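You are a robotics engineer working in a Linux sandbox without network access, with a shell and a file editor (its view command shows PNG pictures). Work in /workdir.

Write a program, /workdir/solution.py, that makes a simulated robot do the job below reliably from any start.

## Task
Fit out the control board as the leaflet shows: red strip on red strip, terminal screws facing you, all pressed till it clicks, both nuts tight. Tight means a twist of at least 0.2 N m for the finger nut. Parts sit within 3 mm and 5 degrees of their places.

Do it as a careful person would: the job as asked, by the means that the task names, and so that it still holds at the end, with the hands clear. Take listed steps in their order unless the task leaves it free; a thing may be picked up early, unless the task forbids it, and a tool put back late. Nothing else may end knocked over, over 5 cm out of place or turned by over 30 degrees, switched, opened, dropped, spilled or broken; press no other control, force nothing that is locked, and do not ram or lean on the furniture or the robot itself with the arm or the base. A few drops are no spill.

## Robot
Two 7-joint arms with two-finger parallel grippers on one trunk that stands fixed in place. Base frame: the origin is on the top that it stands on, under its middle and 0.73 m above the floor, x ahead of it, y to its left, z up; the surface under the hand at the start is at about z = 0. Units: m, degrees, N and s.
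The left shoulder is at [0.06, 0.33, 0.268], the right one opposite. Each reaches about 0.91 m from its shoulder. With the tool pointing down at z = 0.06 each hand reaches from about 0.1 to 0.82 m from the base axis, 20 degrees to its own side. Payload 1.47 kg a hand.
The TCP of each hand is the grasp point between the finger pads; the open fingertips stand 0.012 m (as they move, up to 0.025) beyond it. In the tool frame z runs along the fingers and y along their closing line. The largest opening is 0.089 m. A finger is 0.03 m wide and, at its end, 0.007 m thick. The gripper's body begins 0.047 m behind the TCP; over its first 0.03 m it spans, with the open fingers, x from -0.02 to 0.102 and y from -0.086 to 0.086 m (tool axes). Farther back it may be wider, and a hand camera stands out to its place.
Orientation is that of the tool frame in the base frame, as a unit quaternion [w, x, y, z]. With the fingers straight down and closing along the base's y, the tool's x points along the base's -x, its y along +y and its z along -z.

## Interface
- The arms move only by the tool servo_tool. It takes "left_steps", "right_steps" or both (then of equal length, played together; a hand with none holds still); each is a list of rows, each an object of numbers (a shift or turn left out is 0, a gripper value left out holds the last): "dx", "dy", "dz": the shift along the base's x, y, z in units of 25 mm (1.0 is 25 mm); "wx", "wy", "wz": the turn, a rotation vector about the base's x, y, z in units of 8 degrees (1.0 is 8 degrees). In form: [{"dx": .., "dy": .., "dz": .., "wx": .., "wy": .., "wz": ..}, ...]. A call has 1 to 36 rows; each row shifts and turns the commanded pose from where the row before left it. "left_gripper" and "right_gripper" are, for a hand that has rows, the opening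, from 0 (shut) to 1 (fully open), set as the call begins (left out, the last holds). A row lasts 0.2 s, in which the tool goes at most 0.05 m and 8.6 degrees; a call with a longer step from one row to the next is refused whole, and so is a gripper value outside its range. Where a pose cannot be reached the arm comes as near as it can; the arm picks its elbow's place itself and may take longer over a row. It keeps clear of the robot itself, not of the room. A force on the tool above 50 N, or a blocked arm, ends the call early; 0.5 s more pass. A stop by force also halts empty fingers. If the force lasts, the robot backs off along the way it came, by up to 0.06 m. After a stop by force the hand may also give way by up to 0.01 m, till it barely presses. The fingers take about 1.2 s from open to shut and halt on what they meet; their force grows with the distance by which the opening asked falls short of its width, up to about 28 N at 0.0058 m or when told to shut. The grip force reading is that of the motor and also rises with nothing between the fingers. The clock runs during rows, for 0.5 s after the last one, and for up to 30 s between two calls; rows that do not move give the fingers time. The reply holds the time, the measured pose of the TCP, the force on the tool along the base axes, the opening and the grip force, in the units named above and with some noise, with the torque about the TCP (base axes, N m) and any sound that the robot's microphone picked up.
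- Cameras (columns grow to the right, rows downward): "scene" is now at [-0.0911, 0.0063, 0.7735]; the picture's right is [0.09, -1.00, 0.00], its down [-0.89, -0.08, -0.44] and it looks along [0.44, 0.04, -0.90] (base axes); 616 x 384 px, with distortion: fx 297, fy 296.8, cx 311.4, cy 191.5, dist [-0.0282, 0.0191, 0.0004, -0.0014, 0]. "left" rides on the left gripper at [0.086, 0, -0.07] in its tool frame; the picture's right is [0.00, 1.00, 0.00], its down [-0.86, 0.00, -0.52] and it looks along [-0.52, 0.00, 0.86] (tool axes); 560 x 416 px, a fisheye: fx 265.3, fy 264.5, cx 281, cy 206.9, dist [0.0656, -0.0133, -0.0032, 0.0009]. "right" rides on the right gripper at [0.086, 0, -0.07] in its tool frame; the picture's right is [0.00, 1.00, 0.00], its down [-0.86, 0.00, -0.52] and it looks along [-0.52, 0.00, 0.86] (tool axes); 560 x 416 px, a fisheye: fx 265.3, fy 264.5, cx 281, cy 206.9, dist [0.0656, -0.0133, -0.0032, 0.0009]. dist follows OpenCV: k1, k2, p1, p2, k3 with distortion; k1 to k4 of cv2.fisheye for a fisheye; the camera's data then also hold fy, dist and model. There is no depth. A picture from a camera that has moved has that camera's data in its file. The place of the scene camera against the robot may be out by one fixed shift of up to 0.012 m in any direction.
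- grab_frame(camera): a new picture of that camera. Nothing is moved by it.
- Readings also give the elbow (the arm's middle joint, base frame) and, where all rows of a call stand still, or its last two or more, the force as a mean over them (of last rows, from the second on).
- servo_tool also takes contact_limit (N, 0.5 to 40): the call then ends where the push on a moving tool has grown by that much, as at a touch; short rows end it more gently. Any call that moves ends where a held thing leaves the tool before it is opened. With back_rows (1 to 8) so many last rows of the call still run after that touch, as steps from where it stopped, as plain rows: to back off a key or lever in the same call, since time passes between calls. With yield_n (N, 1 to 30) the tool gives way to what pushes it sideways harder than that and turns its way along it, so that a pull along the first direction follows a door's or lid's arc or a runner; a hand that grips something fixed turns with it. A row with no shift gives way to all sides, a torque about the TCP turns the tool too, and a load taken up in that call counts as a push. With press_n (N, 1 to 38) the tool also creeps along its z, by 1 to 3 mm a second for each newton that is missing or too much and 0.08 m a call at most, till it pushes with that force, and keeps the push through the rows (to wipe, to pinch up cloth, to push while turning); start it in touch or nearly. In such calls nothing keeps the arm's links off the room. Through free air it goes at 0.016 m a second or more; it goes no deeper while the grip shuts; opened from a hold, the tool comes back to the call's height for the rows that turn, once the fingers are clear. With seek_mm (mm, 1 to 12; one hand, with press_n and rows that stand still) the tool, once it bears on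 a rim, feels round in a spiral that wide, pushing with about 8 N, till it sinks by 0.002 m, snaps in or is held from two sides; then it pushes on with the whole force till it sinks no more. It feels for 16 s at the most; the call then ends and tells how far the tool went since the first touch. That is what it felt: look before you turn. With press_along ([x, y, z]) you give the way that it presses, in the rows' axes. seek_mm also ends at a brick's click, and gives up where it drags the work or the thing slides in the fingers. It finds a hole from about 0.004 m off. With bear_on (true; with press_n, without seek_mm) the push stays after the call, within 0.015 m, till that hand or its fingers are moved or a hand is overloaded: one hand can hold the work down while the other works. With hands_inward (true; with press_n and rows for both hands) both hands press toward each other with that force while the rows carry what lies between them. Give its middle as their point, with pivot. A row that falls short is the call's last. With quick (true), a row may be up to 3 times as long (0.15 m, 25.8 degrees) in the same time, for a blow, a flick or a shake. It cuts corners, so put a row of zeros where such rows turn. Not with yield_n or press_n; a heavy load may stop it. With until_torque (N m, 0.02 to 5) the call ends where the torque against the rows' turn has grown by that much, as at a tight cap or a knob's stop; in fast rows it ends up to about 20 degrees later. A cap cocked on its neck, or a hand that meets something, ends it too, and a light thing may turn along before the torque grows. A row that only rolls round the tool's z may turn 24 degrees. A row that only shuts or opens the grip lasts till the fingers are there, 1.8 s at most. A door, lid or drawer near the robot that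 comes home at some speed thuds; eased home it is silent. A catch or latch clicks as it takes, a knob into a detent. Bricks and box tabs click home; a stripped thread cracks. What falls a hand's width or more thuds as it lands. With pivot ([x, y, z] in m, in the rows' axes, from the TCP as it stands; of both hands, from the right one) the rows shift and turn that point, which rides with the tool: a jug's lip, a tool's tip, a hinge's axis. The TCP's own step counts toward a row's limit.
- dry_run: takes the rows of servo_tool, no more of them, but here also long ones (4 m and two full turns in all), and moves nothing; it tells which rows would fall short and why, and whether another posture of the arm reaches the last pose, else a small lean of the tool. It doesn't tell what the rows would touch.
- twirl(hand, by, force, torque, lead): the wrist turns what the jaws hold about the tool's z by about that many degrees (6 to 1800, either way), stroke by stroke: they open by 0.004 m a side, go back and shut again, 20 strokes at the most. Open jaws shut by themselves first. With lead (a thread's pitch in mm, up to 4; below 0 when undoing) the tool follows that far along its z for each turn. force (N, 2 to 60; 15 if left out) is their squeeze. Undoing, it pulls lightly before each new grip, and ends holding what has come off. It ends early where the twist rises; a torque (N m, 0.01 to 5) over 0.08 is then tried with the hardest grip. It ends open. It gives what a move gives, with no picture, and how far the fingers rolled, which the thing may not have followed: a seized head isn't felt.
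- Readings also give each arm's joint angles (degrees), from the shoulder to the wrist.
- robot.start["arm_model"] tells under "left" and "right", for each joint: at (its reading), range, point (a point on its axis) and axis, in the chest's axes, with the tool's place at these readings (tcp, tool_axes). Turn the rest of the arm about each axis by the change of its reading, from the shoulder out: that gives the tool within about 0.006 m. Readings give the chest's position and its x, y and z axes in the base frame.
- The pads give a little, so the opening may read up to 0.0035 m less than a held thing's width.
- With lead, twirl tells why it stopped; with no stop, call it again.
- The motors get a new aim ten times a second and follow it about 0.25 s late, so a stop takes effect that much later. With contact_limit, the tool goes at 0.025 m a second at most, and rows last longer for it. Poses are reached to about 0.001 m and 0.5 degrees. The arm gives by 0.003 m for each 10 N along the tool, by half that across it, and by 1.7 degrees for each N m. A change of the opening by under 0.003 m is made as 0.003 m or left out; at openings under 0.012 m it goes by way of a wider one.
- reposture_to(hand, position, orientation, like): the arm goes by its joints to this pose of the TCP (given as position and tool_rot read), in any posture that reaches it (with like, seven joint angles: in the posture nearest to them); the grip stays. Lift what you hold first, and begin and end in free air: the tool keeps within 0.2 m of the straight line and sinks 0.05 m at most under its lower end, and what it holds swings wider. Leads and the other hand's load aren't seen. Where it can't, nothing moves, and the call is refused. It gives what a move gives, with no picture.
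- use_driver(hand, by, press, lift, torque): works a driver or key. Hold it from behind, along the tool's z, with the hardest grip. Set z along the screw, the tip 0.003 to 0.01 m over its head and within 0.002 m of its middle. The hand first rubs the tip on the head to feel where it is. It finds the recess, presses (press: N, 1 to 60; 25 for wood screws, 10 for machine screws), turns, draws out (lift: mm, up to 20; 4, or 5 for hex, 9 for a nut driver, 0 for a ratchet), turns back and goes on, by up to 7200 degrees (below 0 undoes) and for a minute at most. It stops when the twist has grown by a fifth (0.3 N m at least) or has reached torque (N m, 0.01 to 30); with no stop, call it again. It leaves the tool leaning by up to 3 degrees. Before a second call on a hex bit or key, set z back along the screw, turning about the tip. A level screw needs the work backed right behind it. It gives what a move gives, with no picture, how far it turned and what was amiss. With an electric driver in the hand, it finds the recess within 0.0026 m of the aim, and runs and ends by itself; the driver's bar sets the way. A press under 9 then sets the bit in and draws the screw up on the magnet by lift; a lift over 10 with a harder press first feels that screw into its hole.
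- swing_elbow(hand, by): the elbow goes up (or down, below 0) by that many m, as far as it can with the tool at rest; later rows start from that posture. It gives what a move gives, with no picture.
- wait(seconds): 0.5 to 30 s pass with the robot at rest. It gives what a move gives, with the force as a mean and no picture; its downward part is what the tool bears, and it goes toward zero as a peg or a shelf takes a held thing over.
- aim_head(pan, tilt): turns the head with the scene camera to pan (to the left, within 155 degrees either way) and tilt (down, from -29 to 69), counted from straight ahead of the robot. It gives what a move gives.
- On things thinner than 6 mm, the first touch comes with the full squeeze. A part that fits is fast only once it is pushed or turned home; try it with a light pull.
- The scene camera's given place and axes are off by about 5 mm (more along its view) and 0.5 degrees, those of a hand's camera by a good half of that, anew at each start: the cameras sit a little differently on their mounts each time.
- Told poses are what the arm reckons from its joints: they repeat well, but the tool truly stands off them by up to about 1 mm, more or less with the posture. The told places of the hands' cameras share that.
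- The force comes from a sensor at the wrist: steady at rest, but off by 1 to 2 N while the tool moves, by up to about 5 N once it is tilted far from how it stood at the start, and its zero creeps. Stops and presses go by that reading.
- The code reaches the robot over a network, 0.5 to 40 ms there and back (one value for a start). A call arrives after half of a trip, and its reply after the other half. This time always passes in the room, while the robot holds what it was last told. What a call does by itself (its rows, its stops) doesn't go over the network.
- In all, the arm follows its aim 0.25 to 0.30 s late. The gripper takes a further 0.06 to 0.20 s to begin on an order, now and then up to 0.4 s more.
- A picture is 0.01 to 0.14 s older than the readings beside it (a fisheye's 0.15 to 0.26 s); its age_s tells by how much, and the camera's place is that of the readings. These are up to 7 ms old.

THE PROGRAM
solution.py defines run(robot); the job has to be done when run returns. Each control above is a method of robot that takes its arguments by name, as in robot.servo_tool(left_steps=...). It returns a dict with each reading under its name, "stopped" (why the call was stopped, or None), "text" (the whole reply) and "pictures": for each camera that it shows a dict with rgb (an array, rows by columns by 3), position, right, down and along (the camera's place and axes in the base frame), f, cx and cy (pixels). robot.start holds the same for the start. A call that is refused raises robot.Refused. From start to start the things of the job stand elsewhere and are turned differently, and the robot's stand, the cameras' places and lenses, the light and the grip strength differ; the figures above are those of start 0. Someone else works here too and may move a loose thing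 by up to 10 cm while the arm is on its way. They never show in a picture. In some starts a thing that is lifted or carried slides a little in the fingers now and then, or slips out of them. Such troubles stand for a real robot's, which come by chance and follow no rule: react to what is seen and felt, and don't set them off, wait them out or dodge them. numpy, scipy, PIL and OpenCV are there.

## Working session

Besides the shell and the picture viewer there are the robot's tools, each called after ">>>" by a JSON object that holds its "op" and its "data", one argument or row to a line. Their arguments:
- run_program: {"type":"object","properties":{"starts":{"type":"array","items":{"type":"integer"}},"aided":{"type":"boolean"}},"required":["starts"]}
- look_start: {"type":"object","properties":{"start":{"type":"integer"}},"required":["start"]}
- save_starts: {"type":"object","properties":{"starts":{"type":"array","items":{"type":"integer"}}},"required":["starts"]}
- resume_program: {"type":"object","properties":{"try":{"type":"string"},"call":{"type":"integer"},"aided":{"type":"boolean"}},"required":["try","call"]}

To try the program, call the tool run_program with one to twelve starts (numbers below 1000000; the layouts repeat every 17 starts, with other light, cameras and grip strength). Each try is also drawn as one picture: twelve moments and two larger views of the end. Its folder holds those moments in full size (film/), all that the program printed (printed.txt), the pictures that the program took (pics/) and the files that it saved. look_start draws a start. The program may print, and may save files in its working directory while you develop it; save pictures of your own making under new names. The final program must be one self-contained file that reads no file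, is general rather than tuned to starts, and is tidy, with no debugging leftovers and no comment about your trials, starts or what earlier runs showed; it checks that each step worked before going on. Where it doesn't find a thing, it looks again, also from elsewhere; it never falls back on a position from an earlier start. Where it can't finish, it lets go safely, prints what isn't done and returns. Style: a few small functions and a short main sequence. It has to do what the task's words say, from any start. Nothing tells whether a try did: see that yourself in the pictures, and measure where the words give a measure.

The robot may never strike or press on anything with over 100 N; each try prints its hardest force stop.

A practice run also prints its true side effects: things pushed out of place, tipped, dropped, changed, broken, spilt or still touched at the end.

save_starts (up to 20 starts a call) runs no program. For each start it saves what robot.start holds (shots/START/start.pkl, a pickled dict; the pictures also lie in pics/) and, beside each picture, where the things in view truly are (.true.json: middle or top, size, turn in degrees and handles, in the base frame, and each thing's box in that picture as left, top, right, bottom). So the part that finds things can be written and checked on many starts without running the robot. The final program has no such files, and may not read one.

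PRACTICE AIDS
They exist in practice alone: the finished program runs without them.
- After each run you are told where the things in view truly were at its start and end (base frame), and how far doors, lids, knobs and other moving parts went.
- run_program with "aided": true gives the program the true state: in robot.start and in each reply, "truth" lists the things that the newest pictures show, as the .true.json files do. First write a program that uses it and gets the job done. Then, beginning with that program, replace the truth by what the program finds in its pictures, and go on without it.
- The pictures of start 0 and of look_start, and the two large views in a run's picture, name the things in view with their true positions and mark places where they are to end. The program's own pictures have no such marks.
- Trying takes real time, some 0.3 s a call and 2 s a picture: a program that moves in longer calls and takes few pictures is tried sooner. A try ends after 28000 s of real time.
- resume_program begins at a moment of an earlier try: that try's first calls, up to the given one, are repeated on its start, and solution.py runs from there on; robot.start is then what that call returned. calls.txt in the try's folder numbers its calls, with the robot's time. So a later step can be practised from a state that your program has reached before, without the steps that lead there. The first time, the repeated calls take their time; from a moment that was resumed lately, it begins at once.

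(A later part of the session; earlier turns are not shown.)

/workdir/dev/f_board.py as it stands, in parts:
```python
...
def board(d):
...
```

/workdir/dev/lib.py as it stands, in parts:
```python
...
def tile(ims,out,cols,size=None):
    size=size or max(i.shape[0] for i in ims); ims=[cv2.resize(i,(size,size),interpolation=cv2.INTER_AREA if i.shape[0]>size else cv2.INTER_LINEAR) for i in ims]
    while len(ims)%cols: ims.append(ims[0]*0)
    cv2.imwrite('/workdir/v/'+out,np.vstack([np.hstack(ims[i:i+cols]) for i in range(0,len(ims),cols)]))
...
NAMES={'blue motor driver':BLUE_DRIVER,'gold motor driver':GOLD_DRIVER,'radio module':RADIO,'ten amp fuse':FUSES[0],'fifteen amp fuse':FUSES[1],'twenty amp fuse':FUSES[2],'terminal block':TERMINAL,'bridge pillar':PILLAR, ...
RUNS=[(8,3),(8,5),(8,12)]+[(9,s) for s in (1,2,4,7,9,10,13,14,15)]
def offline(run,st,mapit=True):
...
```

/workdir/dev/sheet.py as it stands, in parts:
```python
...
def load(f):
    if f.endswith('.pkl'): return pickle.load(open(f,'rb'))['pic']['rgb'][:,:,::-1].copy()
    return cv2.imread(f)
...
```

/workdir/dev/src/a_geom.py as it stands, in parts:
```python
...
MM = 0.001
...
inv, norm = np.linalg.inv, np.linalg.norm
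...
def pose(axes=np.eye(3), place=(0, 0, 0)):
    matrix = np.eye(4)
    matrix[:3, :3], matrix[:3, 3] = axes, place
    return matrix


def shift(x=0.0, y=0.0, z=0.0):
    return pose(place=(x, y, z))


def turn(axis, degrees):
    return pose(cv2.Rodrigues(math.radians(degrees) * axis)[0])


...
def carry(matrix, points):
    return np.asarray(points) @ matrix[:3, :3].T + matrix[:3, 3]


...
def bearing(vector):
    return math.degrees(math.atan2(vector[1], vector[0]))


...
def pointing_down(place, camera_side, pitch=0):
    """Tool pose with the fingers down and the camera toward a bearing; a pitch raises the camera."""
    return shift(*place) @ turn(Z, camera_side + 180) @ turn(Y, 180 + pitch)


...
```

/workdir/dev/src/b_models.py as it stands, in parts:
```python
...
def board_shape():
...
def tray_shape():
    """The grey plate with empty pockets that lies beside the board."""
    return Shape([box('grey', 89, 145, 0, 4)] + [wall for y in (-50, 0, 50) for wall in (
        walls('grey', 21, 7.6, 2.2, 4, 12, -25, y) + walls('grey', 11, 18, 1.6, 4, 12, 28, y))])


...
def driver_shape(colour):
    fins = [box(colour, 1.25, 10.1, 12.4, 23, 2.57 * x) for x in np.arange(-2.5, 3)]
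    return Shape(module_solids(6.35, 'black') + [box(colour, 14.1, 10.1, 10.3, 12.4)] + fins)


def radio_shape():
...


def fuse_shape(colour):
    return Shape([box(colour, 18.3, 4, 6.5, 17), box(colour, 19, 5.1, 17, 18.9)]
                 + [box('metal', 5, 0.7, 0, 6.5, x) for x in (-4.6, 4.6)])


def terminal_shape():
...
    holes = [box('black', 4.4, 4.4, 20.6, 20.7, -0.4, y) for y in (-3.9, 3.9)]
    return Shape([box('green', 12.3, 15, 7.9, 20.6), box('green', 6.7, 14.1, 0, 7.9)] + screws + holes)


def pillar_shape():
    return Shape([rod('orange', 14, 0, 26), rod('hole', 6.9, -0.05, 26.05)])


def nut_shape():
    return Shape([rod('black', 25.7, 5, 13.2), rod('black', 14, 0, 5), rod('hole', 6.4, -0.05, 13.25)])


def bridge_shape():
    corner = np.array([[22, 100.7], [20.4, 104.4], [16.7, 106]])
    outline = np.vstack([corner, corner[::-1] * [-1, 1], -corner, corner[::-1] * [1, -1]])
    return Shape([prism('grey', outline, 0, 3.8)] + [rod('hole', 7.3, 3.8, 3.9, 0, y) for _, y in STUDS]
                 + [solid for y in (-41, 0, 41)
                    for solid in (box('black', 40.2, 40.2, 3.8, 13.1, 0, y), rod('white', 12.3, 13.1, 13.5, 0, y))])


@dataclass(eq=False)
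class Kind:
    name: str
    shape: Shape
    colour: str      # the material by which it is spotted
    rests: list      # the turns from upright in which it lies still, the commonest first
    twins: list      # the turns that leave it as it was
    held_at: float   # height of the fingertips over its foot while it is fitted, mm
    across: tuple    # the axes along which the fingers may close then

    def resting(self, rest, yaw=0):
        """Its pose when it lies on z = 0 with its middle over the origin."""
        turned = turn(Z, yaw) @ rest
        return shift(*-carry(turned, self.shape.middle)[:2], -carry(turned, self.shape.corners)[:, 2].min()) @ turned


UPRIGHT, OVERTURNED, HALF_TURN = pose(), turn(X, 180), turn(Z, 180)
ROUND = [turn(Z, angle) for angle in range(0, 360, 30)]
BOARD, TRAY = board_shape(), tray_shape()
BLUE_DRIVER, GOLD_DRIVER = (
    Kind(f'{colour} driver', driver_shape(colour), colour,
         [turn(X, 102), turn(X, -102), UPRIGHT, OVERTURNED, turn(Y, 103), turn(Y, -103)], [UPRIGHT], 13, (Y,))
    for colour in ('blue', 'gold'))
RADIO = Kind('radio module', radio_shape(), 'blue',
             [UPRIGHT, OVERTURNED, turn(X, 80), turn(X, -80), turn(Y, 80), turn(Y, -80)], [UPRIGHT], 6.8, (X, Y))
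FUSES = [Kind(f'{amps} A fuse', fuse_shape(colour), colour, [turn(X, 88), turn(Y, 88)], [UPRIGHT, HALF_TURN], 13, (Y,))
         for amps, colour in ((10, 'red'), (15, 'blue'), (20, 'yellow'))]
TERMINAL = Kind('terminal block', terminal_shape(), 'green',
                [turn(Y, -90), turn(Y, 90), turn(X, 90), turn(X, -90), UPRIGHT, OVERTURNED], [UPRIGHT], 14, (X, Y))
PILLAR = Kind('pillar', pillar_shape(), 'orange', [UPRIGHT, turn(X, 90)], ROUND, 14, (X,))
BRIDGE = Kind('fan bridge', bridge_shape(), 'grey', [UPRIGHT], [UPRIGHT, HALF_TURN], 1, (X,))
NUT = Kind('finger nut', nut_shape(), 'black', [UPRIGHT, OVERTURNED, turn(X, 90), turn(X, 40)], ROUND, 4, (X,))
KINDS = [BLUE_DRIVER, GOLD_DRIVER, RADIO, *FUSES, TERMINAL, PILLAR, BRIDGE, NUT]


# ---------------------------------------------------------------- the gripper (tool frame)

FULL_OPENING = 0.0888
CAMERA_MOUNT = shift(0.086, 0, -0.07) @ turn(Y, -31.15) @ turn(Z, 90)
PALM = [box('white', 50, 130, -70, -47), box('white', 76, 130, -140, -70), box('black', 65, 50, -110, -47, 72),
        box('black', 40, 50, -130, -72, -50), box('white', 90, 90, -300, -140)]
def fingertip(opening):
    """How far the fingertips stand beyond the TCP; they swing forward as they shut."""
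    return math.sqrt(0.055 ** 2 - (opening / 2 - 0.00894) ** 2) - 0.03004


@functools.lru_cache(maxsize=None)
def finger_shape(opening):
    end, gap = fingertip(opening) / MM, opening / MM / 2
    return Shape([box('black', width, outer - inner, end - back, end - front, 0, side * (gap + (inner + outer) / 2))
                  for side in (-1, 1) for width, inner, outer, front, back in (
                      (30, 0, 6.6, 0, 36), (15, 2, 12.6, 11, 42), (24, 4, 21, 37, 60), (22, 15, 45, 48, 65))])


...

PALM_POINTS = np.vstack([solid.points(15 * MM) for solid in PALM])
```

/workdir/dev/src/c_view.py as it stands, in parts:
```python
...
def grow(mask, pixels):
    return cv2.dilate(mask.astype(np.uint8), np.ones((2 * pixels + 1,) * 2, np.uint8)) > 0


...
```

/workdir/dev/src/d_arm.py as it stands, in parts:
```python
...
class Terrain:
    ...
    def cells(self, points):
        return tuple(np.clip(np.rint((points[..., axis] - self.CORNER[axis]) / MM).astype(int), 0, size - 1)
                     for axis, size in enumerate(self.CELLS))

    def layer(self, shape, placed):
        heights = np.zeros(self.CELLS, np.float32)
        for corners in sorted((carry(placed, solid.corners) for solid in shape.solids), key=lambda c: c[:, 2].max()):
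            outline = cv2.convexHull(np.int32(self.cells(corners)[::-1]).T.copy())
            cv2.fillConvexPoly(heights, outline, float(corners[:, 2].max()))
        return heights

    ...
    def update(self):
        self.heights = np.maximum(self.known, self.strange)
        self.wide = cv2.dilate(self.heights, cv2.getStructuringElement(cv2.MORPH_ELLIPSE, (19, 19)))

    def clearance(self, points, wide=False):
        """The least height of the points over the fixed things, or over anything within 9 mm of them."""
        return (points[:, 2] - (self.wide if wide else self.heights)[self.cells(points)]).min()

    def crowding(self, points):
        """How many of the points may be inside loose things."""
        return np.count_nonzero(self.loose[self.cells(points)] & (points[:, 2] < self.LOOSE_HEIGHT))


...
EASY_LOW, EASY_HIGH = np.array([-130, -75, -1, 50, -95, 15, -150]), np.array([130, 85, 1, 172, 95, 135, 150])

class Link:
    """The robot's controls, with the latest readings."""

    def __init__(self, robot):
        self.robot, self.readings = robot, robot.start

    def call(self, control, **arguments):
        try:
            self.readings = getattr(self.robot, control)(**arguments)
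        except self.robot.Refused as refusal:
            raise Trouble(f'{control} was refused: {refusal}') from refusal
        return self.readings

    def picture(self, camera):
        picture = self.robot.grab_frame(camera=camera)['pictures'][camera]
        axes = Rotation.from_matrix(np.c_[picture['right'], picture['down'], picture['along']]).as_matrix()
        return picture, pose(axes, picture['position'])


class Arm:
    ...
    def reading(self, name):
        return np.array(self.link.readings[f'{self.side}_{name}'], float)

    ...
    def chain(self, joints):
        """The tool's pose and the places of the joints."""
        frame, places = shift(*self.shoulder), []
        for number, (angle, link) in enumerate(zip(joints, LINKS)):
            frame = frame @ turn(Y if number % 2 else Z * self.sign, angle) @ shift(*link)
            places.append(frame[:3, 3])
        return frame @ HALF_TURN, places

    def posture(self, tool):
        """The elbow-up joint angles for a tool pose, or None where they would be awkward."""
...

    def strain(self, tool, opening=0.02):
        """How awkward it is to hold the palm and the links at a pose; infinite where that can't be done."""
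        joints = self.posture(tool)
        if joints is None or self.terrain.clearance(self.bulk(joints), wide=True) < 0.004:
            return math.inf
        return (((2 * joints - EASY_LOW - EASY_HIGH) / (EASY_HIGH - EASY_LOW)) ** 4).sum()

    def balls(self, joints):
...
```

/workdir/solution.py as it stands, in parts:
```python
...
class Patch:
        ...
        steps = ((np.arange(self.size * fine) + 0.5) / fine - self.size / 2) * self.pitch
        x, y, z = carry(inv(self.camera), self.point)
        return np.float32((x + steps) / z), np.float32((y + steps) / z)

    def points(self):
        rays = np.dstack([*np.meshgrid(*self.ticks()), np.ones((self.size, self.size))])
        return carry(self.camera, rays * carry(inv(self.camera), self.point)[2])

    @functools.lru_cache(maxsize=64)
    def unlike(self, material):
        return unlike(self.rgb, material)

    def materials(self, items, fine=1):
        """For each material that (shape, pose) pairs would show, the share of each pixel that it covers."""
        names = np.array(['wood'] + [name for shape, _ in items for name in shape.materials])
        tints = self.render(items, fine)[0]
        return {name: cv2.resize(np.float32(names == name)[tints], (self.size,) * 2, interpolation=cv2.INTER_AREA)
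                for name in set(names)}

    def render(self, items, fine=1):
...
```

```bash
cd /workdir/dev; export OMP_NUM_THREADS=1 OPENBLAS_NUM_THREADS=1
python - <<'E'
p='src/b_models.py'; s=open(p).read()
a=s.index("@dataclass(eq=False)\nclass Kind"); b=s.index("# ---------------------------------------------------------------- the gripper")
s=s[:a]+'''@dataclass(eq=False)
class Kind:
    name: str
    shape: Shape
    colour: str   # the material by which it is spotted
    rests: list   # the turns from upright in which it lies still, the commonest first
    twins: list   # the turns round its z that leave it as it was
    holds: list   # how it may be held to be fitted: the axis along which the fingers close, the fingertips' height

    def resting(self, rest, yaw=0):
        """Its pose when it lies on z = 0 with its middle over the origin."""
        turned = turn(Z, yaw) @ rest
        return shift(*-carry(turned, self.shape.middle)[:2], -carry(turned, self.shape.corners)[:, 2].min()) @ turned

    @functools.cached_property
    def points(self):
        return np.vstack([solid.points(max(MM, self.shape.radius / 35)) for solid in self.shape.solids])

    @functools.cached_property
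    def grips(self):
        """Its poses in the tool frame, with the widths there, in which it can be fitted."""
        grips = []
        for (axis, height), side in itertools.product(self.holds, (1, -1)):
            held = self.points[self.points[:, 2] > height * MM] @ axis
            place = axis * (held.max() + held.min()) / 2 + Z * (height * MM + fingertip(np.ptp(held)))
            grips.append((inv(pose(np.c_[side * np.cross(Z, axis), side * axis, -Z], place)), np.ptp(held)))
        return grips


UPRIGHT, OVERTURNED, HALF_TURN = pose(), turn(X, 180), turn(Z, 180)
ROUND = [turn(Z, angle) for angle in range(0, 360, 30)]
BOARD, TRAY = board_shape(), tray_shape()
BLUE_DRIVER, GOLD_DRIVER = (
    Kind(f'{colour} driver', driver_shape(colour), colour,
         [turn(X, 102), turn(X, -102), UPRIGHT, OVERTURNED, turn(Y, 103), turn(Y, -103)], [UPRIGHT], [(Y, 13)])
    for colour in ('blue', 'gold'))
RADIO = Kind('radio module', radio_shape(), 'blue',
             [UPRIGHT, OVERTURNED, turn(X, 80), turn(X, -80), turn(Y, 80), turn(Y, -80)], [UPRIGHT],
             [(X, 7), (Y, 7), (X, 11), (Y, 11)])
FUSES = [Kind(f'{amps} A fuse', fuse_shape(colour), colour, [turn(X, 88), turn(Y, 88), OVERTURNED],
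              [UPRIGHT, HALF_TURN], [(Y, 13)]) for amps, colour in ((10, 'red'), (15, 'blue'), (20, 'yellow'))]
TERMINAL = Kind('terminal block', terminal_shape(), 'green',
                [turn(Y, -90), turn(Y, 90), turn(X, 90), turn(X, -90), UPRIGHT, OVERTURNED], [UPRIGHT],
                [(X, 14), (Y, 14)])
PILLAR = Kind('pillar', pillar_shape(), 'orange', [UPRIGHT, turn(X, 90)], ROUND, [(X, 14)])
BRIDGE = Kind('fan bridge', bridge_shape(), 'grey', [UPRIGHT], [UPRIGHT, HALF_TURN], [(X, 1)])
NUT = Kind('finger nut', nut_shape(), 'black', [UPRIGHT, OVERTURNED, turn(X, 90), turn(X, 40)], ROUND,
           [(X, 4), (X, 9.5)])
KINDS = [BLUE_DRIVER, GOLD_DRIVER, RADIO, *FUSES, TERMINAL, PILLAR, BRIDGE, NUT]


@dataclass(eq=False)
class Part:
    kind: Kind
    pose: np.ndarray
    rank: float = 0.0  # how sure it is that the part is there

    @property
    def middle(self):
        return carry(self.pose, self.kind.shape.middle)

    @property
    def item(self):
        return self.kind.shape, self.pose


'''+s[b:]
s=s.replace('''@functools.lru_cache(maxsize=None)
def finger_points(opening):
    return np.vstack([solid.points(2.5 * MM) for solid in finger_shape(opening).solids])
''','''@functools.lru_cache(maxsize=64)
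def finger_points(opening):
    return np.vstack([solid.points(2.5 * MM) for solid in finger_shape(opening).solids])
''').replace("@functools.lru_cache(maxsize=None)\ndef finger_shape","@functools.lru_cache(maxsize=64)\ndef finger_shape")
s=s.replace("PALM_POINTS = ","""def hands_clash(one, one_opening, other, other_opening):
    \"\"\"Whether two grippers at these poses would touch.\"\"\"
    for (tool, opening), (facing, width) in itertools.permutations([(one, one_opening), (other, other_opening)]):
        fingers, palm = (carry(inv(tool) @ facing, points) for points in (finger_points(width), PALM_POINTS))
        for solids, points, margin in ((finger_shape(opening).solids, fingers, 0.3 * MM),
                                       (PALM, np.vstack([fingers, palm]), 6 * MM)):
            if any(((points @ solid.planes[:, :3].T + solid.planes[:, 3]).max(1) < margin).any() for solid in solids):
                return True
    return False


PALM_POINTS = """)
open(p,'w').write(s)
E
cat > src/g_plan.py <<'E'


# ---------------------------------------------------------------- choosing how to take hold

SKIM, STANDOFF = 0.8 * MM, 0.035  # the fingertips' height over the ground at a grasp; the length of an approach


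@dataclass
class Hold:
    """A way to take a part: to fit it at once, to pass it to the other hand, or just to move it."""
    purpose: str
    tool: np.ndarray
    width: float
    opening: float
    cost: float


def swept(tool, width, opening):
    """Points that the fingers' ends pass on their way in and as they shut."""
    wide, shut = (points[points[:, 2] > -0.02] for points in map(finger_points, np.round([opening, width], 3)))
    return carry(tool, np.vstack([shut, wide, wide[wide[:, 2] > 0.015] - 0.012 * Z]))


def top_holds(terrain, part):
    if part.pose[2, 2] > 0.95:
        upright = shift(*part.pose[:3, 3]) @ turn(Z, bearing(part.pose[:, 0]))
        for twin, (grip, width), slack in itertools.product(part.kind.twins, part.kind.grips, (0.012, 0.006)):
            tool = upright @ twin @ inv(grip)
            if terrain.clearance(swept(tool, width, width + slack), 2) > 0:
                yield Hold('fit', tool, width, width + slack, 0.006 / slack + grip[2, 3] * 100)


def side_holds(terrain, part):
    """Holds as deep as the ground allows, with the hand leaning either way round the fingers' closing line."""
    kind = part.kind
    head = (max(height for _, height in kind.holds) - 1.2) * MM
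    twins = kind.twins[:(len(kind.twins) + 1) // 2] if abs(part.pose[2, 2]) > 0.9 else [UPRIGHT]
    for placed, axis in itertools.product([part.pose @ twin for twin in twins], range(3)):
        span = kind.points[:, axis]
        if abs(placed[2, axis]) > 0.35 or np.ptp(span) > 0.06:
            continue
        faces = [carry(placed, kind.points[np.abs(span - end) < 0.6 * MM]) for end in (span.min(), span.max())]
        for side, pitch in itertools.product((90, -90), (0, 12, -12, 25, -25, 40, -40)):
            level = pointing_down(part.middle, bearing(placed[:, axis]) + side)
            holds = {}
            for slack in (0.012, 0.006):
                width = np.ptp(span)
                tool = level @ turn(Y, pitch) @ shift(z=-fingertip(width))
                moves = np.arange(-24, 24.1, 0.75)[:, None] * MM * level[:3, 0]
                fingers = swept(tool, width, width + slack)
                lifts = SKIM - terrain.clearance(fingers[fingers[:, 2] < 0.045] + moves[:, None], 2)
                moves = (moves[:, None] + (lifts[:, None] + np.arange(12) * MM)[..., None] * Z).reshape(-1, 3)
                area = np.min([pad_area(carry(inv(tool), face), moves @ tool[:3, :3], width) for face in faces], 0)
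                edge = carry(inv(placed) @ tool, [(x, 0, fingertip(width) - back) for x in (-0.015, 0.015)
                                                  for back in (0, 0.027)])[:, 2].max() + moves @ placed[:3, 2]
                cost = (30 / (area + 0.1) + 0.02 * norm(moves, axis=1) / MM + 0.006 / slack + abs(pitch) / 40
                        + np.tile(np.arange(12), len(lifts)) * 0.1 + 4 * (axis == 2))
                for purpose, costs in (('move', cost), ('pass', np.where((edge < head) & (axis < 2), cost, np.inf))):
                    best = costs.argmin()
                    if area[best] > 7 and costs[best] < np.inf:
                        yield Hold(purpose, shift(*moves[best]) @ tool, width, width + slack, costs[best])


def pad_area(face, moves, width):
    """How many points of a face (tool frame) the pad covers after each of some moves of the tool."""
    face = np.unique(np.round(face[:, ::2] / MM), axis=0) * MM
    return ((np.abs(face[:, 0] - moves[:, :1]) < 0.015) & (face[:, 1] - moves[:, 2:] < fingertip(width))).sum(1)


def seatings(arm, kind, grip, seat):
    """The poses of the seat, turned as the part allows, at which the arm can fit it, the easiest first."""
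    options = [(arm.strain(seat @ twin @ inv(grip)), seat @ twin) for twin in kind.twins]
    return sorted((option for option in options if option[0] < math.inf), key=lambda option: option[0])


def receiving_grips(taker, kind, given, width, seat):
    """The grips in which a hand can take a part from the other one and then fit it, with their costs."""
    found = []
    for grip, own_width in kind.grips:
        places = seatings(taker, kind, grip, seat)
        if places and not hands_clash(inv(given), round(width + 0.01, 3), inv(grip), round(own_width + 0.008, 3)):
            found.append((places[0][0] + 2 * abs(grip[1, :3] @ given[1, :3]) + 2 * (grip[1, 1] ** 2 > 0.5) * (kind is TERMINAL), grip, own_width))
    return sorted(found, key=lambda entry: entry[0])


def hold_options(bench, part, seat):
    """Yields (arm, hold) for the ways to take a part that lead on, the best first."""
    terrain, options = bench.terrain, []
    for hold in itertools.chain(top_holds(terrain, part), side_holds(terrain, part)):
        for arm in bench.arms:
            joints = arm.posture(hold.tool)
            if joints is not None:
                cost = (hold.cost + {'fit': 0, 'pass': 6, 'move': 12}[hold.purpose] + arm.effort(joints)
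                        + min(terrain.crowding(swept(hold.tool, hold.width, hold.opening)) / 30, 8))
                options.append((cost, arm, hold))
    for _, arm, hold in sorted(options, key=lambda option: option[0]):
        grip = inv(hold.tool) @ part.pose
        if arm.strain(hold.tool) + arm.strain(hold.tool @ shift(z=-STANDOFF)) < math.inf and (
                seatings(arm, part.kind, grip, seat) if hold.purpose == 'fit' else
                receiving_grips(arm.other, part.kind, grip, hold.width, seat) if hold.purpose == 'pass' else True):
            yield arm, hold
E
python - <<'E'
p='/workdir/dev/src/d_arm.py'; s=open(p).read()
s=s.replace('''        self.wide = cv2.dilate(self.heights, cv2.getStructuringElement(cv2.MORPH_ELLIPSE, (19, 19)))

    def clearance(self, points, wide=False):
        """The least height of the points over the fixed things, or over anything within 9 mm of them."""
        return (points[:, 2] - (self.wide if wide else self.heights)[self.cells(points)]).min()
''','''        self.grown = {margin: cv2.dilate(self.heights, cv2.getStructuringElement(cv2.MORPH_ELLIPSE, (2 * margin + 1,) * 2))
                      for margin in (2, 9)}

    def clearance(self, points, margin=9):
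        """The least height of the points over what stands within a margin (2 or 9 mm) of them."""
        return (points[..., 2] - self.grown[margin][self.cells(points)]).min(-1)
''').replace(", wide=True)",")")
s=s.replace('''    def strain(self, tool, opening=0.02):''','''    def strain(self, tool):''').replace('''        return (((2 * joints - EASY_LOW - EASY_HIGH) / (EASY_HIGH - EASY_LOW)) ** 4).sum()
''','''        return awkwardness(joints)

    def effort(self, joints):
        """How awkward a posture is, and how far from the present one."""
        return awkwardness(joints) + min(np.abs(joints - self.reading('joint angles')).max() / 60, 1)
''').replace('''class Link:''','''def awkwardness(joints):
    return (((2 * joints - EASY_LOW - EASY_HIGH) / (EASY_HIGH - EASY_LOW)) ** 4).sum()


class Link:''')
open(p,'w').write(s)
E
cat >> lib.py <<'E'
def truepose(t):
    kind=NAMES[t['name']]; y=t['yaw']
    r,a={BLUE_DRIVER:(0,90),GOLD_DRIVER:(0,90),RADIO:(0,90),BRIDGE:(0,90),TERMINAL:(0,90)}.get(kind,(0,-90))
    pl=kind.resting(kind.rests[r],y+a); return shift(*(np.array(t['centre'])-carry(pl,kind.shape.middle))*[1,1,0],.004*(t['centre'][2]-carry(pl,kind.shape.middle)[2]>.003))@pl
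def seat_of(b,kind):
    x,y,z={BLUE_DRIVER:(34,42,12.3),GOLD_DRIVER:(34,-70,12.3),RADIO:(-6,-42,12.3),TERMINAL:(-40,-42,10.5),PILLAR:(34,96,14.4),BRIDGE:(34,0,40.4),NUT:(34,-96,44.2)}.get(kind,(-36,46,12.4))
    return b.board@shift(x*MM,y*MM,z*MM)
E
cat > t_m.py <<'E'
from lib import *
k=int(sys.argv[1]); H=pickle.load(open(f'/workdir/v/hyp{k}.pkl','rb')); K={x.name:x for x in KINDS}
for run,st in RUNS[k::2]:
    b=offline(run,st); out=[]; t0=time.time()
    parts=[Part(K[x['true']],max([g for g in x['G'] if g['kind']==x['true']],key=lambda g:g['s2']+.1*g['g'])['pose']) for x in H if x['st']==st]
    parts+=[Part(BRIDGE,truepose(t)) for t in b.truth if t['name']=='fan bridge']
    for p in parts:
        keep=b.terrain.loose.copy(); b.terrain.loose&=~grow(b.terrain.layer(*p.item)>0,4)
        o=next(hold_options(b,p,seat_of(b,p.kind)),None); b.terrain.loose=keep
        if o is None: out.append(f'{p.kind.name} {p.middle} NONE')
        else:
            a,h=o; pitch=round(math.degrees(math.asin(h.tool[2,0])))
            out.append(f'{p.kind.name[:4]} {a.side[0]} {h.purpose[0]} {pitch} {h.cost:.1f}'+(f' {p.middle[:2]}' if h.purpose=='move' else ''))
    print(st,round(time.time()-t0),' | '.join(out),flush=True)
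E
python t_m.py 0 > /tmp/o0 2>&1 & python t_m.py 1 > /tmp/o1 2>&1; wait; cat /tmp/o0 /tmp/o1
```

```text
Traceback (most recent call last):
  File "/workdir/dev/t_m.py", line 6, in <module>
    parts+=[Part(BRIDGE,truepose(t)) for t in b.truth if t['name']=='fan bridge']
                        ~~~~~~~~^^^
  File "/workdir/dev/lib.py", line 63, in truepose
    pl=kind.resting(kind.rests[r],y+a); return shift(*(np.array(t['centre'])-carry(pl,kind.shape.middle))*[1,1,0],.004*(t['centre'][2]-carry(pl,kind.shape.middle)[2]>.003))@pl
                                               ~~~~~^^^^^^^^^^^^^^^^^^^^^^^^^^^^^^^^^^^^^^^^^^^^^^^^^^^^^^^^^^^^^^^^^^^^^^^^^^^^^^^^^^^^^^^^^^^^^^^^^^^^^^^^^^^^^^^^^^^^^^^^
TypeError: shift() takes from 0 to 3 positional arguments but 4 were given
Traceback (most recent call last):
  File "/workdir/dev/t_m.py", line 6, in <module>
    parts+=[Part(BRIDGE,truepose(t)) for t in b.truth if t['name']=='fan bridge']
                        ~~~~~~~~^^^
  File "/workdir/dev/lib.py", line 63, in truepose
    pl=kind.resting(kind.rests[r],y+a); return shift(*(np.array(t['centre'])-carry(pl,kind.shape.middle))*[1,1,0],.004*(t['centre'][2]-carry(pl,kind.shape.middle)[2]>.003))@pl
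                                               ~~~~~^^^^^^^^^^^^^^^^^^^^^^^^^^^^^^^^^^^^^^^^^^^^^^^^^^^^^^^^^^^^^^^^^^^^^^^^^^^^^^^^^^^^^^^^^^^^^^^^^^^^^^^^^^^^^^^^^^^^^^^^
TypeError: shift() takes from 0 to 3 positional arguments but 4 were given
```

```bash
cd /workdir/dev; ls -la . src; wc -l src/*.py; cat src/a_geom.py src/b_models.py
```

```text
.:
total 232
drwxr-xr-x 4 agent agent 4096 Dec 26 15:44 .
drwxr-xr-x 8 agent agent 4096 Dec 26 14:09 ..
-rw-r--r-- 1 agent agent 1870 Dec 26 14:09 base.py
-rw-r--r-- 1 agent agent 5648 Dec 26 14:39 base2.py
-rw-r--r-- 1 agent agent  657 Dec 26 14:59 board.json
-rw-r--r-- 1 agent agent 4282 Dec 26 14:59 boardposes.pkl
-rw-r--r-- 1 agent agent 3853 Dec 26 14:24 cal0.pkl
-rw-r--r-- 1 agent agent 3566 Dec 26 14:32 cal0left.pkl
-rw-r--r-- 1 agent agent 3566 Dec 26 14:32 cal0right.pkl
-rw-r--r-- 1 agent agent 1816 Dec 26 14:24 cam.py
-rw-r--r-- 1 agent agent  293 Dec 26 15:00 corr.pkl
-rw-r--r-- 1 agent agent  200 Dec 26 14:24 corr0.npy
-rw-r--r-- 1 agent agent  200 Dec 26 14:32 corr0left.npy
-rw-r--r-- 1 agent agent  200 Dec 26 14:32 corr0right.npy
-rw-r--r-- 1 agent agent 1350 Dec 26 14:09 e1.py
-rw-r--r-- 1 agent agent 2934 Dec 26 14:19 e2.py
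-rw-r--r-- 1 agent agent 2463 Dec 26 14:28 e3.py
-rw-r--r-- 1 agent agent 4010 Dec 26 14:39 e4.py
-rw-r--r-- 1 agent agent 2279 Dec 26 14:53 f_board.py
-rw-r--r-- 1 agent agent 1767 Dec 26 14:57 f_board2.py
-rw-r--r-- 1 agent agent  733 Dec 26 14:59 f_cal.py
-rw-r--r-- 1 agent agent 4641 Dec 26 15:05 f_parts.py
-rw-r--r-- 1 agent agent 2167 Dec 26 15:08 h.py
-rw-r--r-- 1 agent agent 1613 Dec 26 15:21 hook.py
-rw-r--r-- 1 agent agent 1168 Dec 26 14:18 kin.py
-rw-r--r-- 1 agent agent 4763 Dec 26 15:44 lib.py
-rwxr-xr-x 1 agent agent   97 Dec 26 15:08 mk.sh
-rw-r--r-- 1 agent agent  806 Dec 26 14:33 mv.py
drwxr-xr-x 2 agent agent 4096 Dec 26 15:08 old
-rw-r--r-- 1 agent agent  729 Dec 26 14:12 sheet.py
drwxr-xr-x 2 agent agent 4096 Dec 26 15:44 src
-rw-r--r-- 1 agent agent 1420 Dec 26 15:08 t1.py
-rw-r--r-- 1 agent agent  445 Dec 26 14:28 t2.py
-rw-r--r-- 1 agent agent 1268 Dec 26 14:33 t3.py
-rw-r--r-- 1 agent agent 1111 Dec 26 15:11 t_a.py
-rw-r--r-- 1 agent agent  895 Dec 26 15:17 t_b.py
-rw-r--r-- 1 agent agent 2821 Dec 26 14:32 t_ba.py
-rw-r--r-- 1 agent agent 1182 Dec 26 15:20 t_c.py
-rw-r--r-- 1 agent agent  701 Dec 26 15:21 t_d.py
-rw-r--r-- 1 agent agent 1378 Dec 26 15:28 t_e.py
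-rw-r--r-- 1 agent agent 1525 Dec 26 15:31 t_f.py
-rw-r--r-- 1 agent agent  962 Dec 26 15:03 t_fing.py
-rw-r--r-- 1 agent agent  629 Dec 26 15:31 t_g.py
-rw-r--r-- 1 agent agent 1110 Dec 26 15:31 t_h.py
-rw-r--r-- 1 agent agent 3632 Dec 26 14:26 t_ho.py
-rw-r--r-- 1 agent agent  475 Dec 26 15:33 t_i.py
-rw-r--r-- 1 agent agent  743 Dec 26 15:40 t_j.py
-rw-r--r-- 1 agent agent 1133 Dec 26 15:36 t_k.py
-rw-r--r-- 1 agent agent 1195 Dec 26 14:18 t_kin.py
-rw-r--r-- 1 agent agent  758 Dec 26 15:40 t_l.py
-rw-r--r-- 1 agent agent  962 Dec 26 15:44 t_m.py
-rw-r--r-- 1 agent agent 1594 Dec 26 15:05 t_nut.py
-rw-r--r-- 1 agent agent  797 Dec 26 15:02 t_top.py
-rw-r--r-- 1 agent agent 2165 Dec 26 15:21 x1.py

src:
total 80
drwxr-xr-x 2 agent agent  4096 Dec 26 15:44 .
drwxr-xr-x 4 agent agent  4096 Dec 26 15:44 ..
-rw-r--r-- 1 agent agent  4371 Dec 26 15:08 a_geom.py
-rw-r--r-- 1 agent agent  8927 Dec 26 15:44 b_models.py
-rw-r--r-- 1 agent agent 14033 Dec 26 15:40 c_view.py
-rw-r--r-- 1 agent agent 13359 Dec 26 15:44 d_arm.py
-rw-r--r-- 1 agent agent  8616 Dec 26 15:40 e_bench.py
-rw-r--r-- 1 agent agent  5707 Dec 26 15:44 g_plan.py
  123 src/a_geom.py
  190 src/b_models.py
  260 src/c_view.py
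  264 src/d_arm.py
  180 src/e_bench.py
  101 src/g_plan.py
 1118 total
import functools
import itertools
import math
from dataclasses import dataclass

import cv2
import numpy as np
from scipy.spatial.transform import Rotation

MM = 0.001
X, Y, Z = np.eye(3)
inv, norm = np.linalg.inv, np.linalg.norm


# ---------------------------------------------------------------- poses (4 x 4 matrices)

def pose(axes=np.eye(3), place=(0, 0, 0)):
    matrix = np.eye(4)
    matrix[:3, :3], matrix[:3, 3] = axes, place
    return matrix


def shift(x=0.0, y=0.0, z=0.0):
    return pose(place=(x, y, z))


def turn(axis, degrees):
    return pose(cv2.Rodrigues(math.radians(degrees) * axis)[0])


def nudge(six):
    """Pose from a shift (mm) and a rotation vector (degrees)."""
    return pose(cv2.Rodrigues(np.radians(six[3:]).astype(float))[0], np.asarray(six[:3]) * MM)


def offset(start, end):
    """Shift (mm) and rotation vector (degrees) from one pose to another, in the first one's axes."""
    step = inv(start) @ end
    return np.r_[step[:3, 3] / MM, np.degrees(Rotation.from_matrix(step[:3, :3]).as_rotvec())]


def carry(matrix, points):
    return np.asarray(points) @ matrix[:3, :3].T + matrix[:3, 3]


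def about(point, motion):
    """The same motion, with its turn made round a point."""
    return shift(*point) @ motion @ shift(*-np.asarray(point))


def unit(vector):
    return vector / norm(vector, axis=-1, keepdims=True)


def bearing(vector):
    return math.degrees(math.atan2(vector[1], vector[0]))


def wrap(degrees):
    return (degrees + 180) % 360 - 180


def pointing_down(place, camera_side, pitch=0):
    """Tool pose with the fingers down and the camera toward a bearing; a pitch raises the camera."""
    return shift(*place) @ turn(Z, camera_side + 180) @ turn(Y, 180 + pitch)


# ---------------------------------------------------------------- solid models (sizes in mm)

@dataclass
class Solid:
    """A convex body: its corners, and its faces as rows of outward normal and minus distance."""
    material: str
    corners: np.ndarray
    planes: np.ndarray

    def moved(self, matrix):
        return Solid(self.material, carry(matrix, self.corners), self.planes @ inv(matrix))

    def points(self, spacing):
        """A grid of points over the faces of the solid's bounding box."""
        axes = [np.linspace(low, high, 2 + int((high - low) / spacing))
                for low, high in zip(self.corners.min(0), self.corners.max(0))]
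        grid = np.stack(np.meshgrid(*axes), -1).reshape(-1, 3)
        return grid[((grid == grid.min(0)) | (grid == grid.max(0))).any(1)]


def prism(material, outline, low, high):
    outline = np.asarray(outline, float) * MM
    normals = unit(np.cross(np.c_[np.roll(outline, -1, 0) - outline, 0 * outline[:, 0]], Z))
    sides = np.c_[normals, -(normals[:, :2] * outline).sum(1)]
    corners = np.array([[x, y, z * MM] for z in (low, high) for x, y in outline])
    return Solid(material, corners, np.vstack([sides, [0, 0, 1, -high * MM], [0, 0, -1, low * MM]]))


def box(material, length, width, low, high, x=0, y=0):
    outline = np.array([[-1, -1], [1, -1], [1, 1], [-1, 1]]) * [length / 2, width / 2]
    return prism(material, outline + [x, y], low, high)


def rod(material, diameter, low, high, x=0, y=0, sides=16):
    angles = np.arange(sides) * 2 * np.pi / sides
    return prism(material, np.c_[np.cos(angles), np.sin(angles)] * diameter / 2 + [x, y], low, high)


def walls(material, length, width, wall, low, high, x=0, y=0):
    """The four walls round a rectangular pocket, by their outer size."""
    return ([box(material, length, wall, low, high, x, y + side * (width - wall) / 2) for side in (-1, 1)]
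            + [box(material, wall, width, low, high, x + side * (length - wall) / 2, y) for side in (-1, 1)])


class Shape:
    """Solids in one frame. Faces of one material that look the same way share a tint."""

    def __init__(self, solids):
        self.solids = solids
        self.corners = np.vstack([solid.corners for solid in solids])
        self.middle = (self.corners.min(0) + self.corners.max(0)) / 2
        self.radius = norm(self.corners - self.middle, axis=1).max()
        index = {}
        self.tints = [np.array([index.setdefault((solid.material, *np.round(plane[:3] * 0.9)), len(index))
                                for plane in solid.planes]) for solid in solids]
        self.materials = [key[0] for key in index]


# ---------------------------------------------------------------- the kit
# A part's frame lies in the middle of its foot, with the axes that it has when fitted. The board's
# frame lies under its middle, x away from the robot and y to the left.

PCB_TOP, SOCKET_TOP, RAIL_TOP, STUD_TOP = 10.4, 18.4, 14.4, 52.6
DRIVER_SOCKETS = [(34, y) for y in (70, 42, 14, -14, -42, -70)]
RADIO_SOCKET = (-6, -42)
FUSE_SOCKETS = [(-36, y) for y in (72, 46, 20)]
TERMINAL_SOCKETS = [(-40, y) for y in (-14, -42, -70)]
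STUDS = [(34, 96), (34, -96)]


def board_shape():
    def header(x, y, row):
        return (walls('red', 21.8, 4.4, 1.25, PCB_TOP, SOCKET_TOP, x, y + row)
                + walls('black', 21.8, 4.4, 1.25, PCB_TOP, SOCKET_TOP, x, y - row)
                + [box('black', 21.8, 2 * row - 4.4, PCB_TOP, SOCKET_TOP, x, y)])

    solids = [box('purple', 138, 211.5, 0, 6.8), box('pcb', 127, 178, 6.8, PCB_TOP),
              box('metal', 12, 14, PCB_TOP, 15.9, -2.2, 79), *header(*RADIO_SOCKET, 8.89)]
    for side, stud in zip((1, -1), STUDS):
        solids += [box('purple', 132, 17, 6.8, RAIL_TOP, 0, side * 97.5), box('purple', 2.5, 178, 6.8, 12.5, side * 64.7),
                   rod('metal', 5.4, RAIL_TOP, STUD_TOP, *stud, sides=8)]
    for (x, y), label in zip(DRIVER_SOCKETS, ['blue'] * 4 + ['gold'] * 2):
        solids += [*header(x, y, 6.35), rod('white', 6.7, 16.3, 16.6, 53.9, y, sides=8),
                   box(label, 6.5, 16, PCB_TOP, PCB_TOP + 0.1, 17.3, y)]
    for (x, y), label in zip(FUSE_SOCKETS, ('red', 'blue', 'yellow')):
        solids += [*walls('black', 21, 7.6, 2.2, PCB_TOP, 18.9, x, y),
                   box(label, 8.6, 18.2, PCB_TOP, PCB_TOP + 0.1, -53.9, y)]
    for x, y in TERMINAL_SOCKETS:
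        solids += walls('green', 11, 18, 1.6, PCB_TOP, SOCKET_TOP, x, y)
    return Shape(solids)


def tray_shape():
    """The grey plate with empty pockets that lies beside the board."""
    return Shape([box('grey', 89, 145, 0, 4)] + [wall for y in (-50, 0, 50) for wall in (
        walls('grey', 21, 7.6, 2.2, 4, 12, -25, y) + walls('grey', 11, 18, 1.6, 4, 12, 28, y))])


def module_solids(row, material):
    solids = [box(material, 20.2, 2 * row - 2.4, 8.2, 10.3)]
    for side, strip in ((1, 'red'), (-1, 'black')):
        solids += [box(strip, 20.2, 2.4, 6.1, 10.3, 0, side * row)]
        solids += [box('pin', 0.7, 0.7, 0, 10.6, 2.54 * x, side * row) for x in np.arange(-3.5, 4)]
    return solids


def driver_shape(colour):
    fins = [box(colour, 1.25, 10.1, 12.4, 23, 2.57 * x) for x in np.arange(-2.5, 3)]
    return Shape(module_solids(6.35, 'black') + [box(colour, 14.1, 10.1, 10.3, 12.4)] + fins)


def radio_shape():
    return Shape(module_solids(8.89, 'blue') + [box('metal', 13.3, 12.9, 10.3, 13.6, -2.2)])


def fuse_shape(colour):
    return Shape([box(colour, 18.3, 4, 6.5, 17), box(colour, 19, 5.1, 17, 18.9)]
                 + [box('metal', 5, 0.7, 0, 6.5, x) for x in (-4.6, 4.6)])


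def terminal_shape():
    screws = [rod('metal', 4.6, 0, 6.3, -15.3, y, sides=8).moved(turn(Y, 90) @ turn(X, 180)) for y in (-3.9, 3.9)]
    holes = [box('black', 4.4, 4.4, 20.6, 20.7, -0.4, y) for y in (-3.9, 3.9)]
    return Shape([box('green', 12.3, 15, 7.9, 20.6), box('green', 6.7, 14.1, 0, 7.9)] + screws + holes)


def pillar_shape():
    return Shape([rod('orange', 14, 0, 26), rod('hole', 6.9, -0.05, 26.05)])


def nut_shape():
    return Shape([rod('black', 25.7, 5, 13.2), rod('black', 14, 0, 5), rod('hole', 6.4, -0.05, 13.25)])


def bridge_shape():
    corner = np.array([[22, 100.7], [20.4, 104.4], [16.7, 106]])
    outline = np.vstack([corner, corner[::-1] * [-1, 1], -corner, corner[::-1] * [1, -1]])
    return Shape([prism('grey', outline, 0, 3.8)] + [rod('hole', 7.3, 3.8, 3.9, 0, y) for _, y in STUDS]
                 + [solid for y in (-41, 0, 41)
                    for solid in (box('black', 40.2, 40.2, 3.8, 13.1, 0, y), rod('white', 12.3, 13.1, 13.5, 0, y))])


@dataclass(eq=False)
class Kind:
    name: str
    shape: Shape
    colour: str   # the material by which it is spotted
    rests: list   # the turns from upright in which it lies still, the commonest first
    twins: list   # the turns round its z that leave it as it was
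    holds: list   # how it may be held to be fitted: the axis along which the fingers close, the fingertips' height

    def resting(self, rest, yaw=0):
        """Its pose when it lies on z = 0 with its middle over the origin."""
        turned = turn(Z, yaw) @ rest
        return shift(*-carry(turned, self.shape.middle)[:2], -carry(turned, self.shape.corners)[:, 2].min()) @ turned

    def points(self):
        return np.vstack([solid.points(max(MM, self.shape.radius / 35)) for solid in self.shape.solids])

    def grips(self):
        """Its poses in the tool frame, with the widths there, in which it can be fitted."""
        grips = []
        for (axis, height), side in itertools.product(self.holds, (1, -1)):
            held = self.points[self.points[:, 2] > height * MM] @ axis
            place = axis * (held.max() + held.min()) / 2 + Z * (height * MM + fingertip(np.ptp(held)))
            grips.append((inv(pose(np.c_[side * np.cross(Z, axis), side * axis, -Z], place)), np.ptp(held)))
        return grips


UPRIGHT, OVERTURNED, HALF_TURN = pose(), turn(X, 180), turn(Z, 180)
ROUND = [turn(Z, angle) for angle in range(0, 360, 30)]
BOARD, TRAY = board_shape(), tray_shape()
BLUE_DRIVER, GOLD_DRIVER = (
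    Kind(f'{colour} driver', driver_shape(colour), colour,
         [turn(X, 102), turn(X, -102), UPRIGHT, OVERTURNED, turn(Y, 103), turn(Y, -103)], [UPRIGHT], [(Y, 13)])
    for colour in ('blue', 'gold'))
RADIO = Kind('radio module', radio_shape(), 'blue',
             [UPRIGHT, OVERTURNED, turn(X, 80), turn(X, -80), turn(Y, 80), turn(Y, -80)], [UPRIGHT],
             [(X, 7), (Y, 7), (X, 11), (Y, 11)])
FUSES = [Kind(f'{amps} A fuse', fuse_shape(colour), colour, [turn(X, 88), turn(Y, 88), OVERTURNED],
              [UPRIGHT, HALF_TURN], [(Y, 13)]) for amps, colour in ((10, 'red'), (15, 'blue'), (20, 'yellow'))]
TERMINAL = Kind('terminal block', terminal_shape(), 'green',
                [turn(Y, -90), turn(Y, 90), turn(X, 90), turn(X, -90), UPRIGHT, OVERTURNED], [UPRIGHT],
                [(X, 14), (Y, 14)])
PILLAR = Kind('pillar', pillar_shape(), 'orange', [UPRIGHT, turn(X, 90)], ROUND, [(X, 14)])
BRIDGE = Kind('fan bridge', bridge_shape(), 'grey', [UPRIGHT], [UPRIGHT, HALF_TURN], [(X, 1)])
NUT = Kind('finger nut', nut_shape(), 'black', [UPRIGHT, OVERTURNED, turn(X, 90), turn(X, 40)], ROUND,
           [(X, 4), (X, 9.5)])
KINDS = [BLUE_DRIVER, GOLD_DRIVER, RADIO, *FUSES, TERMINAL, PILLAR, BRIDGE, NUT]


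@dataclass(eq=False)
class Part:
    kind: Kind
    pose: np.ndarray
    rank: float = 0.0  # how sure it is that the part is there

    @property
    def middle(self):
        return carry(self.pose, self.kind.shape.middle)

    @property
    def item(self):
        return self.kind.shape, self.pose


# ---------------------------------------------------------------- the gripper (tool frame)

FULL_OPENING = 0.0888
CAMERA_MOUNT = shift(0.086, 0, -0.07) @ turn(Y, -31.15) @ turn(Z, 90)
PALM = [box('white', 50, 130, -70, -47), box('white', 76, 130, -140, -70), box('black', 65, 50, -110, -47, 72),
        box('black', 40, 50, -130, -72, -50), box('white', 90, 90, -300, -140)]


def fingertip(opening):
    """How far the fingertips stand beyond the TCP; they swing forward as they shut."""
    return math.sqrt(0.055 ** 2 - (opening / 2 - 0.00894) ** 2) - 0.03004


@functools.lru_cache(maxsize=64)
def finger_shape(opening):
    end, gap = fingertip(opening) / MM, opening / MM / 2
    return Shape([box('black', width, outer - inner, end - back, end - front, 0, side * (gap + (inner + outer) / 2))
                  for side in (-1, 1) for width, inner, outer, front, back in (
                      (30, 0, 6.6, 0, 36), (15, 2, 12.6, 11, 42), (24, 4, 21, 37, 60), (22, 15, 45, 48, 65))])


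@functools.lru_cache(maxsize=64)
def finger_points(opening):
    return np.vstack([solid.points(2.5 * MM) for solid in finger_shape(opening).solids])


def hands_clash(one, one_opening, other, other_opening):
    """Whether two grippers at these poses would touch."""
    for (tool, opening), (facing, width) in itertools.permutations([(one, one_opening), (other, other_opening)]):
        fingers, palm = (carry(inv(tool) @ facing, points) for points in (finger_points(width), PALM_POINTS))
        for solids, points, margin in ((finger_shape(opening).solids, fingers, 0.3 * MM),
                                       (PALM, np.vstack([fingers, palm]), 6 * MM)):
            if any(((points @ solid.planes[:, :3].T + solid.planes[:, 3]).max(1) < margin).any() for solid in solids):
                return True
    return False


PALM_POINTS = np.vstack([solid.points(15 * MM) for solid in PALM])
```

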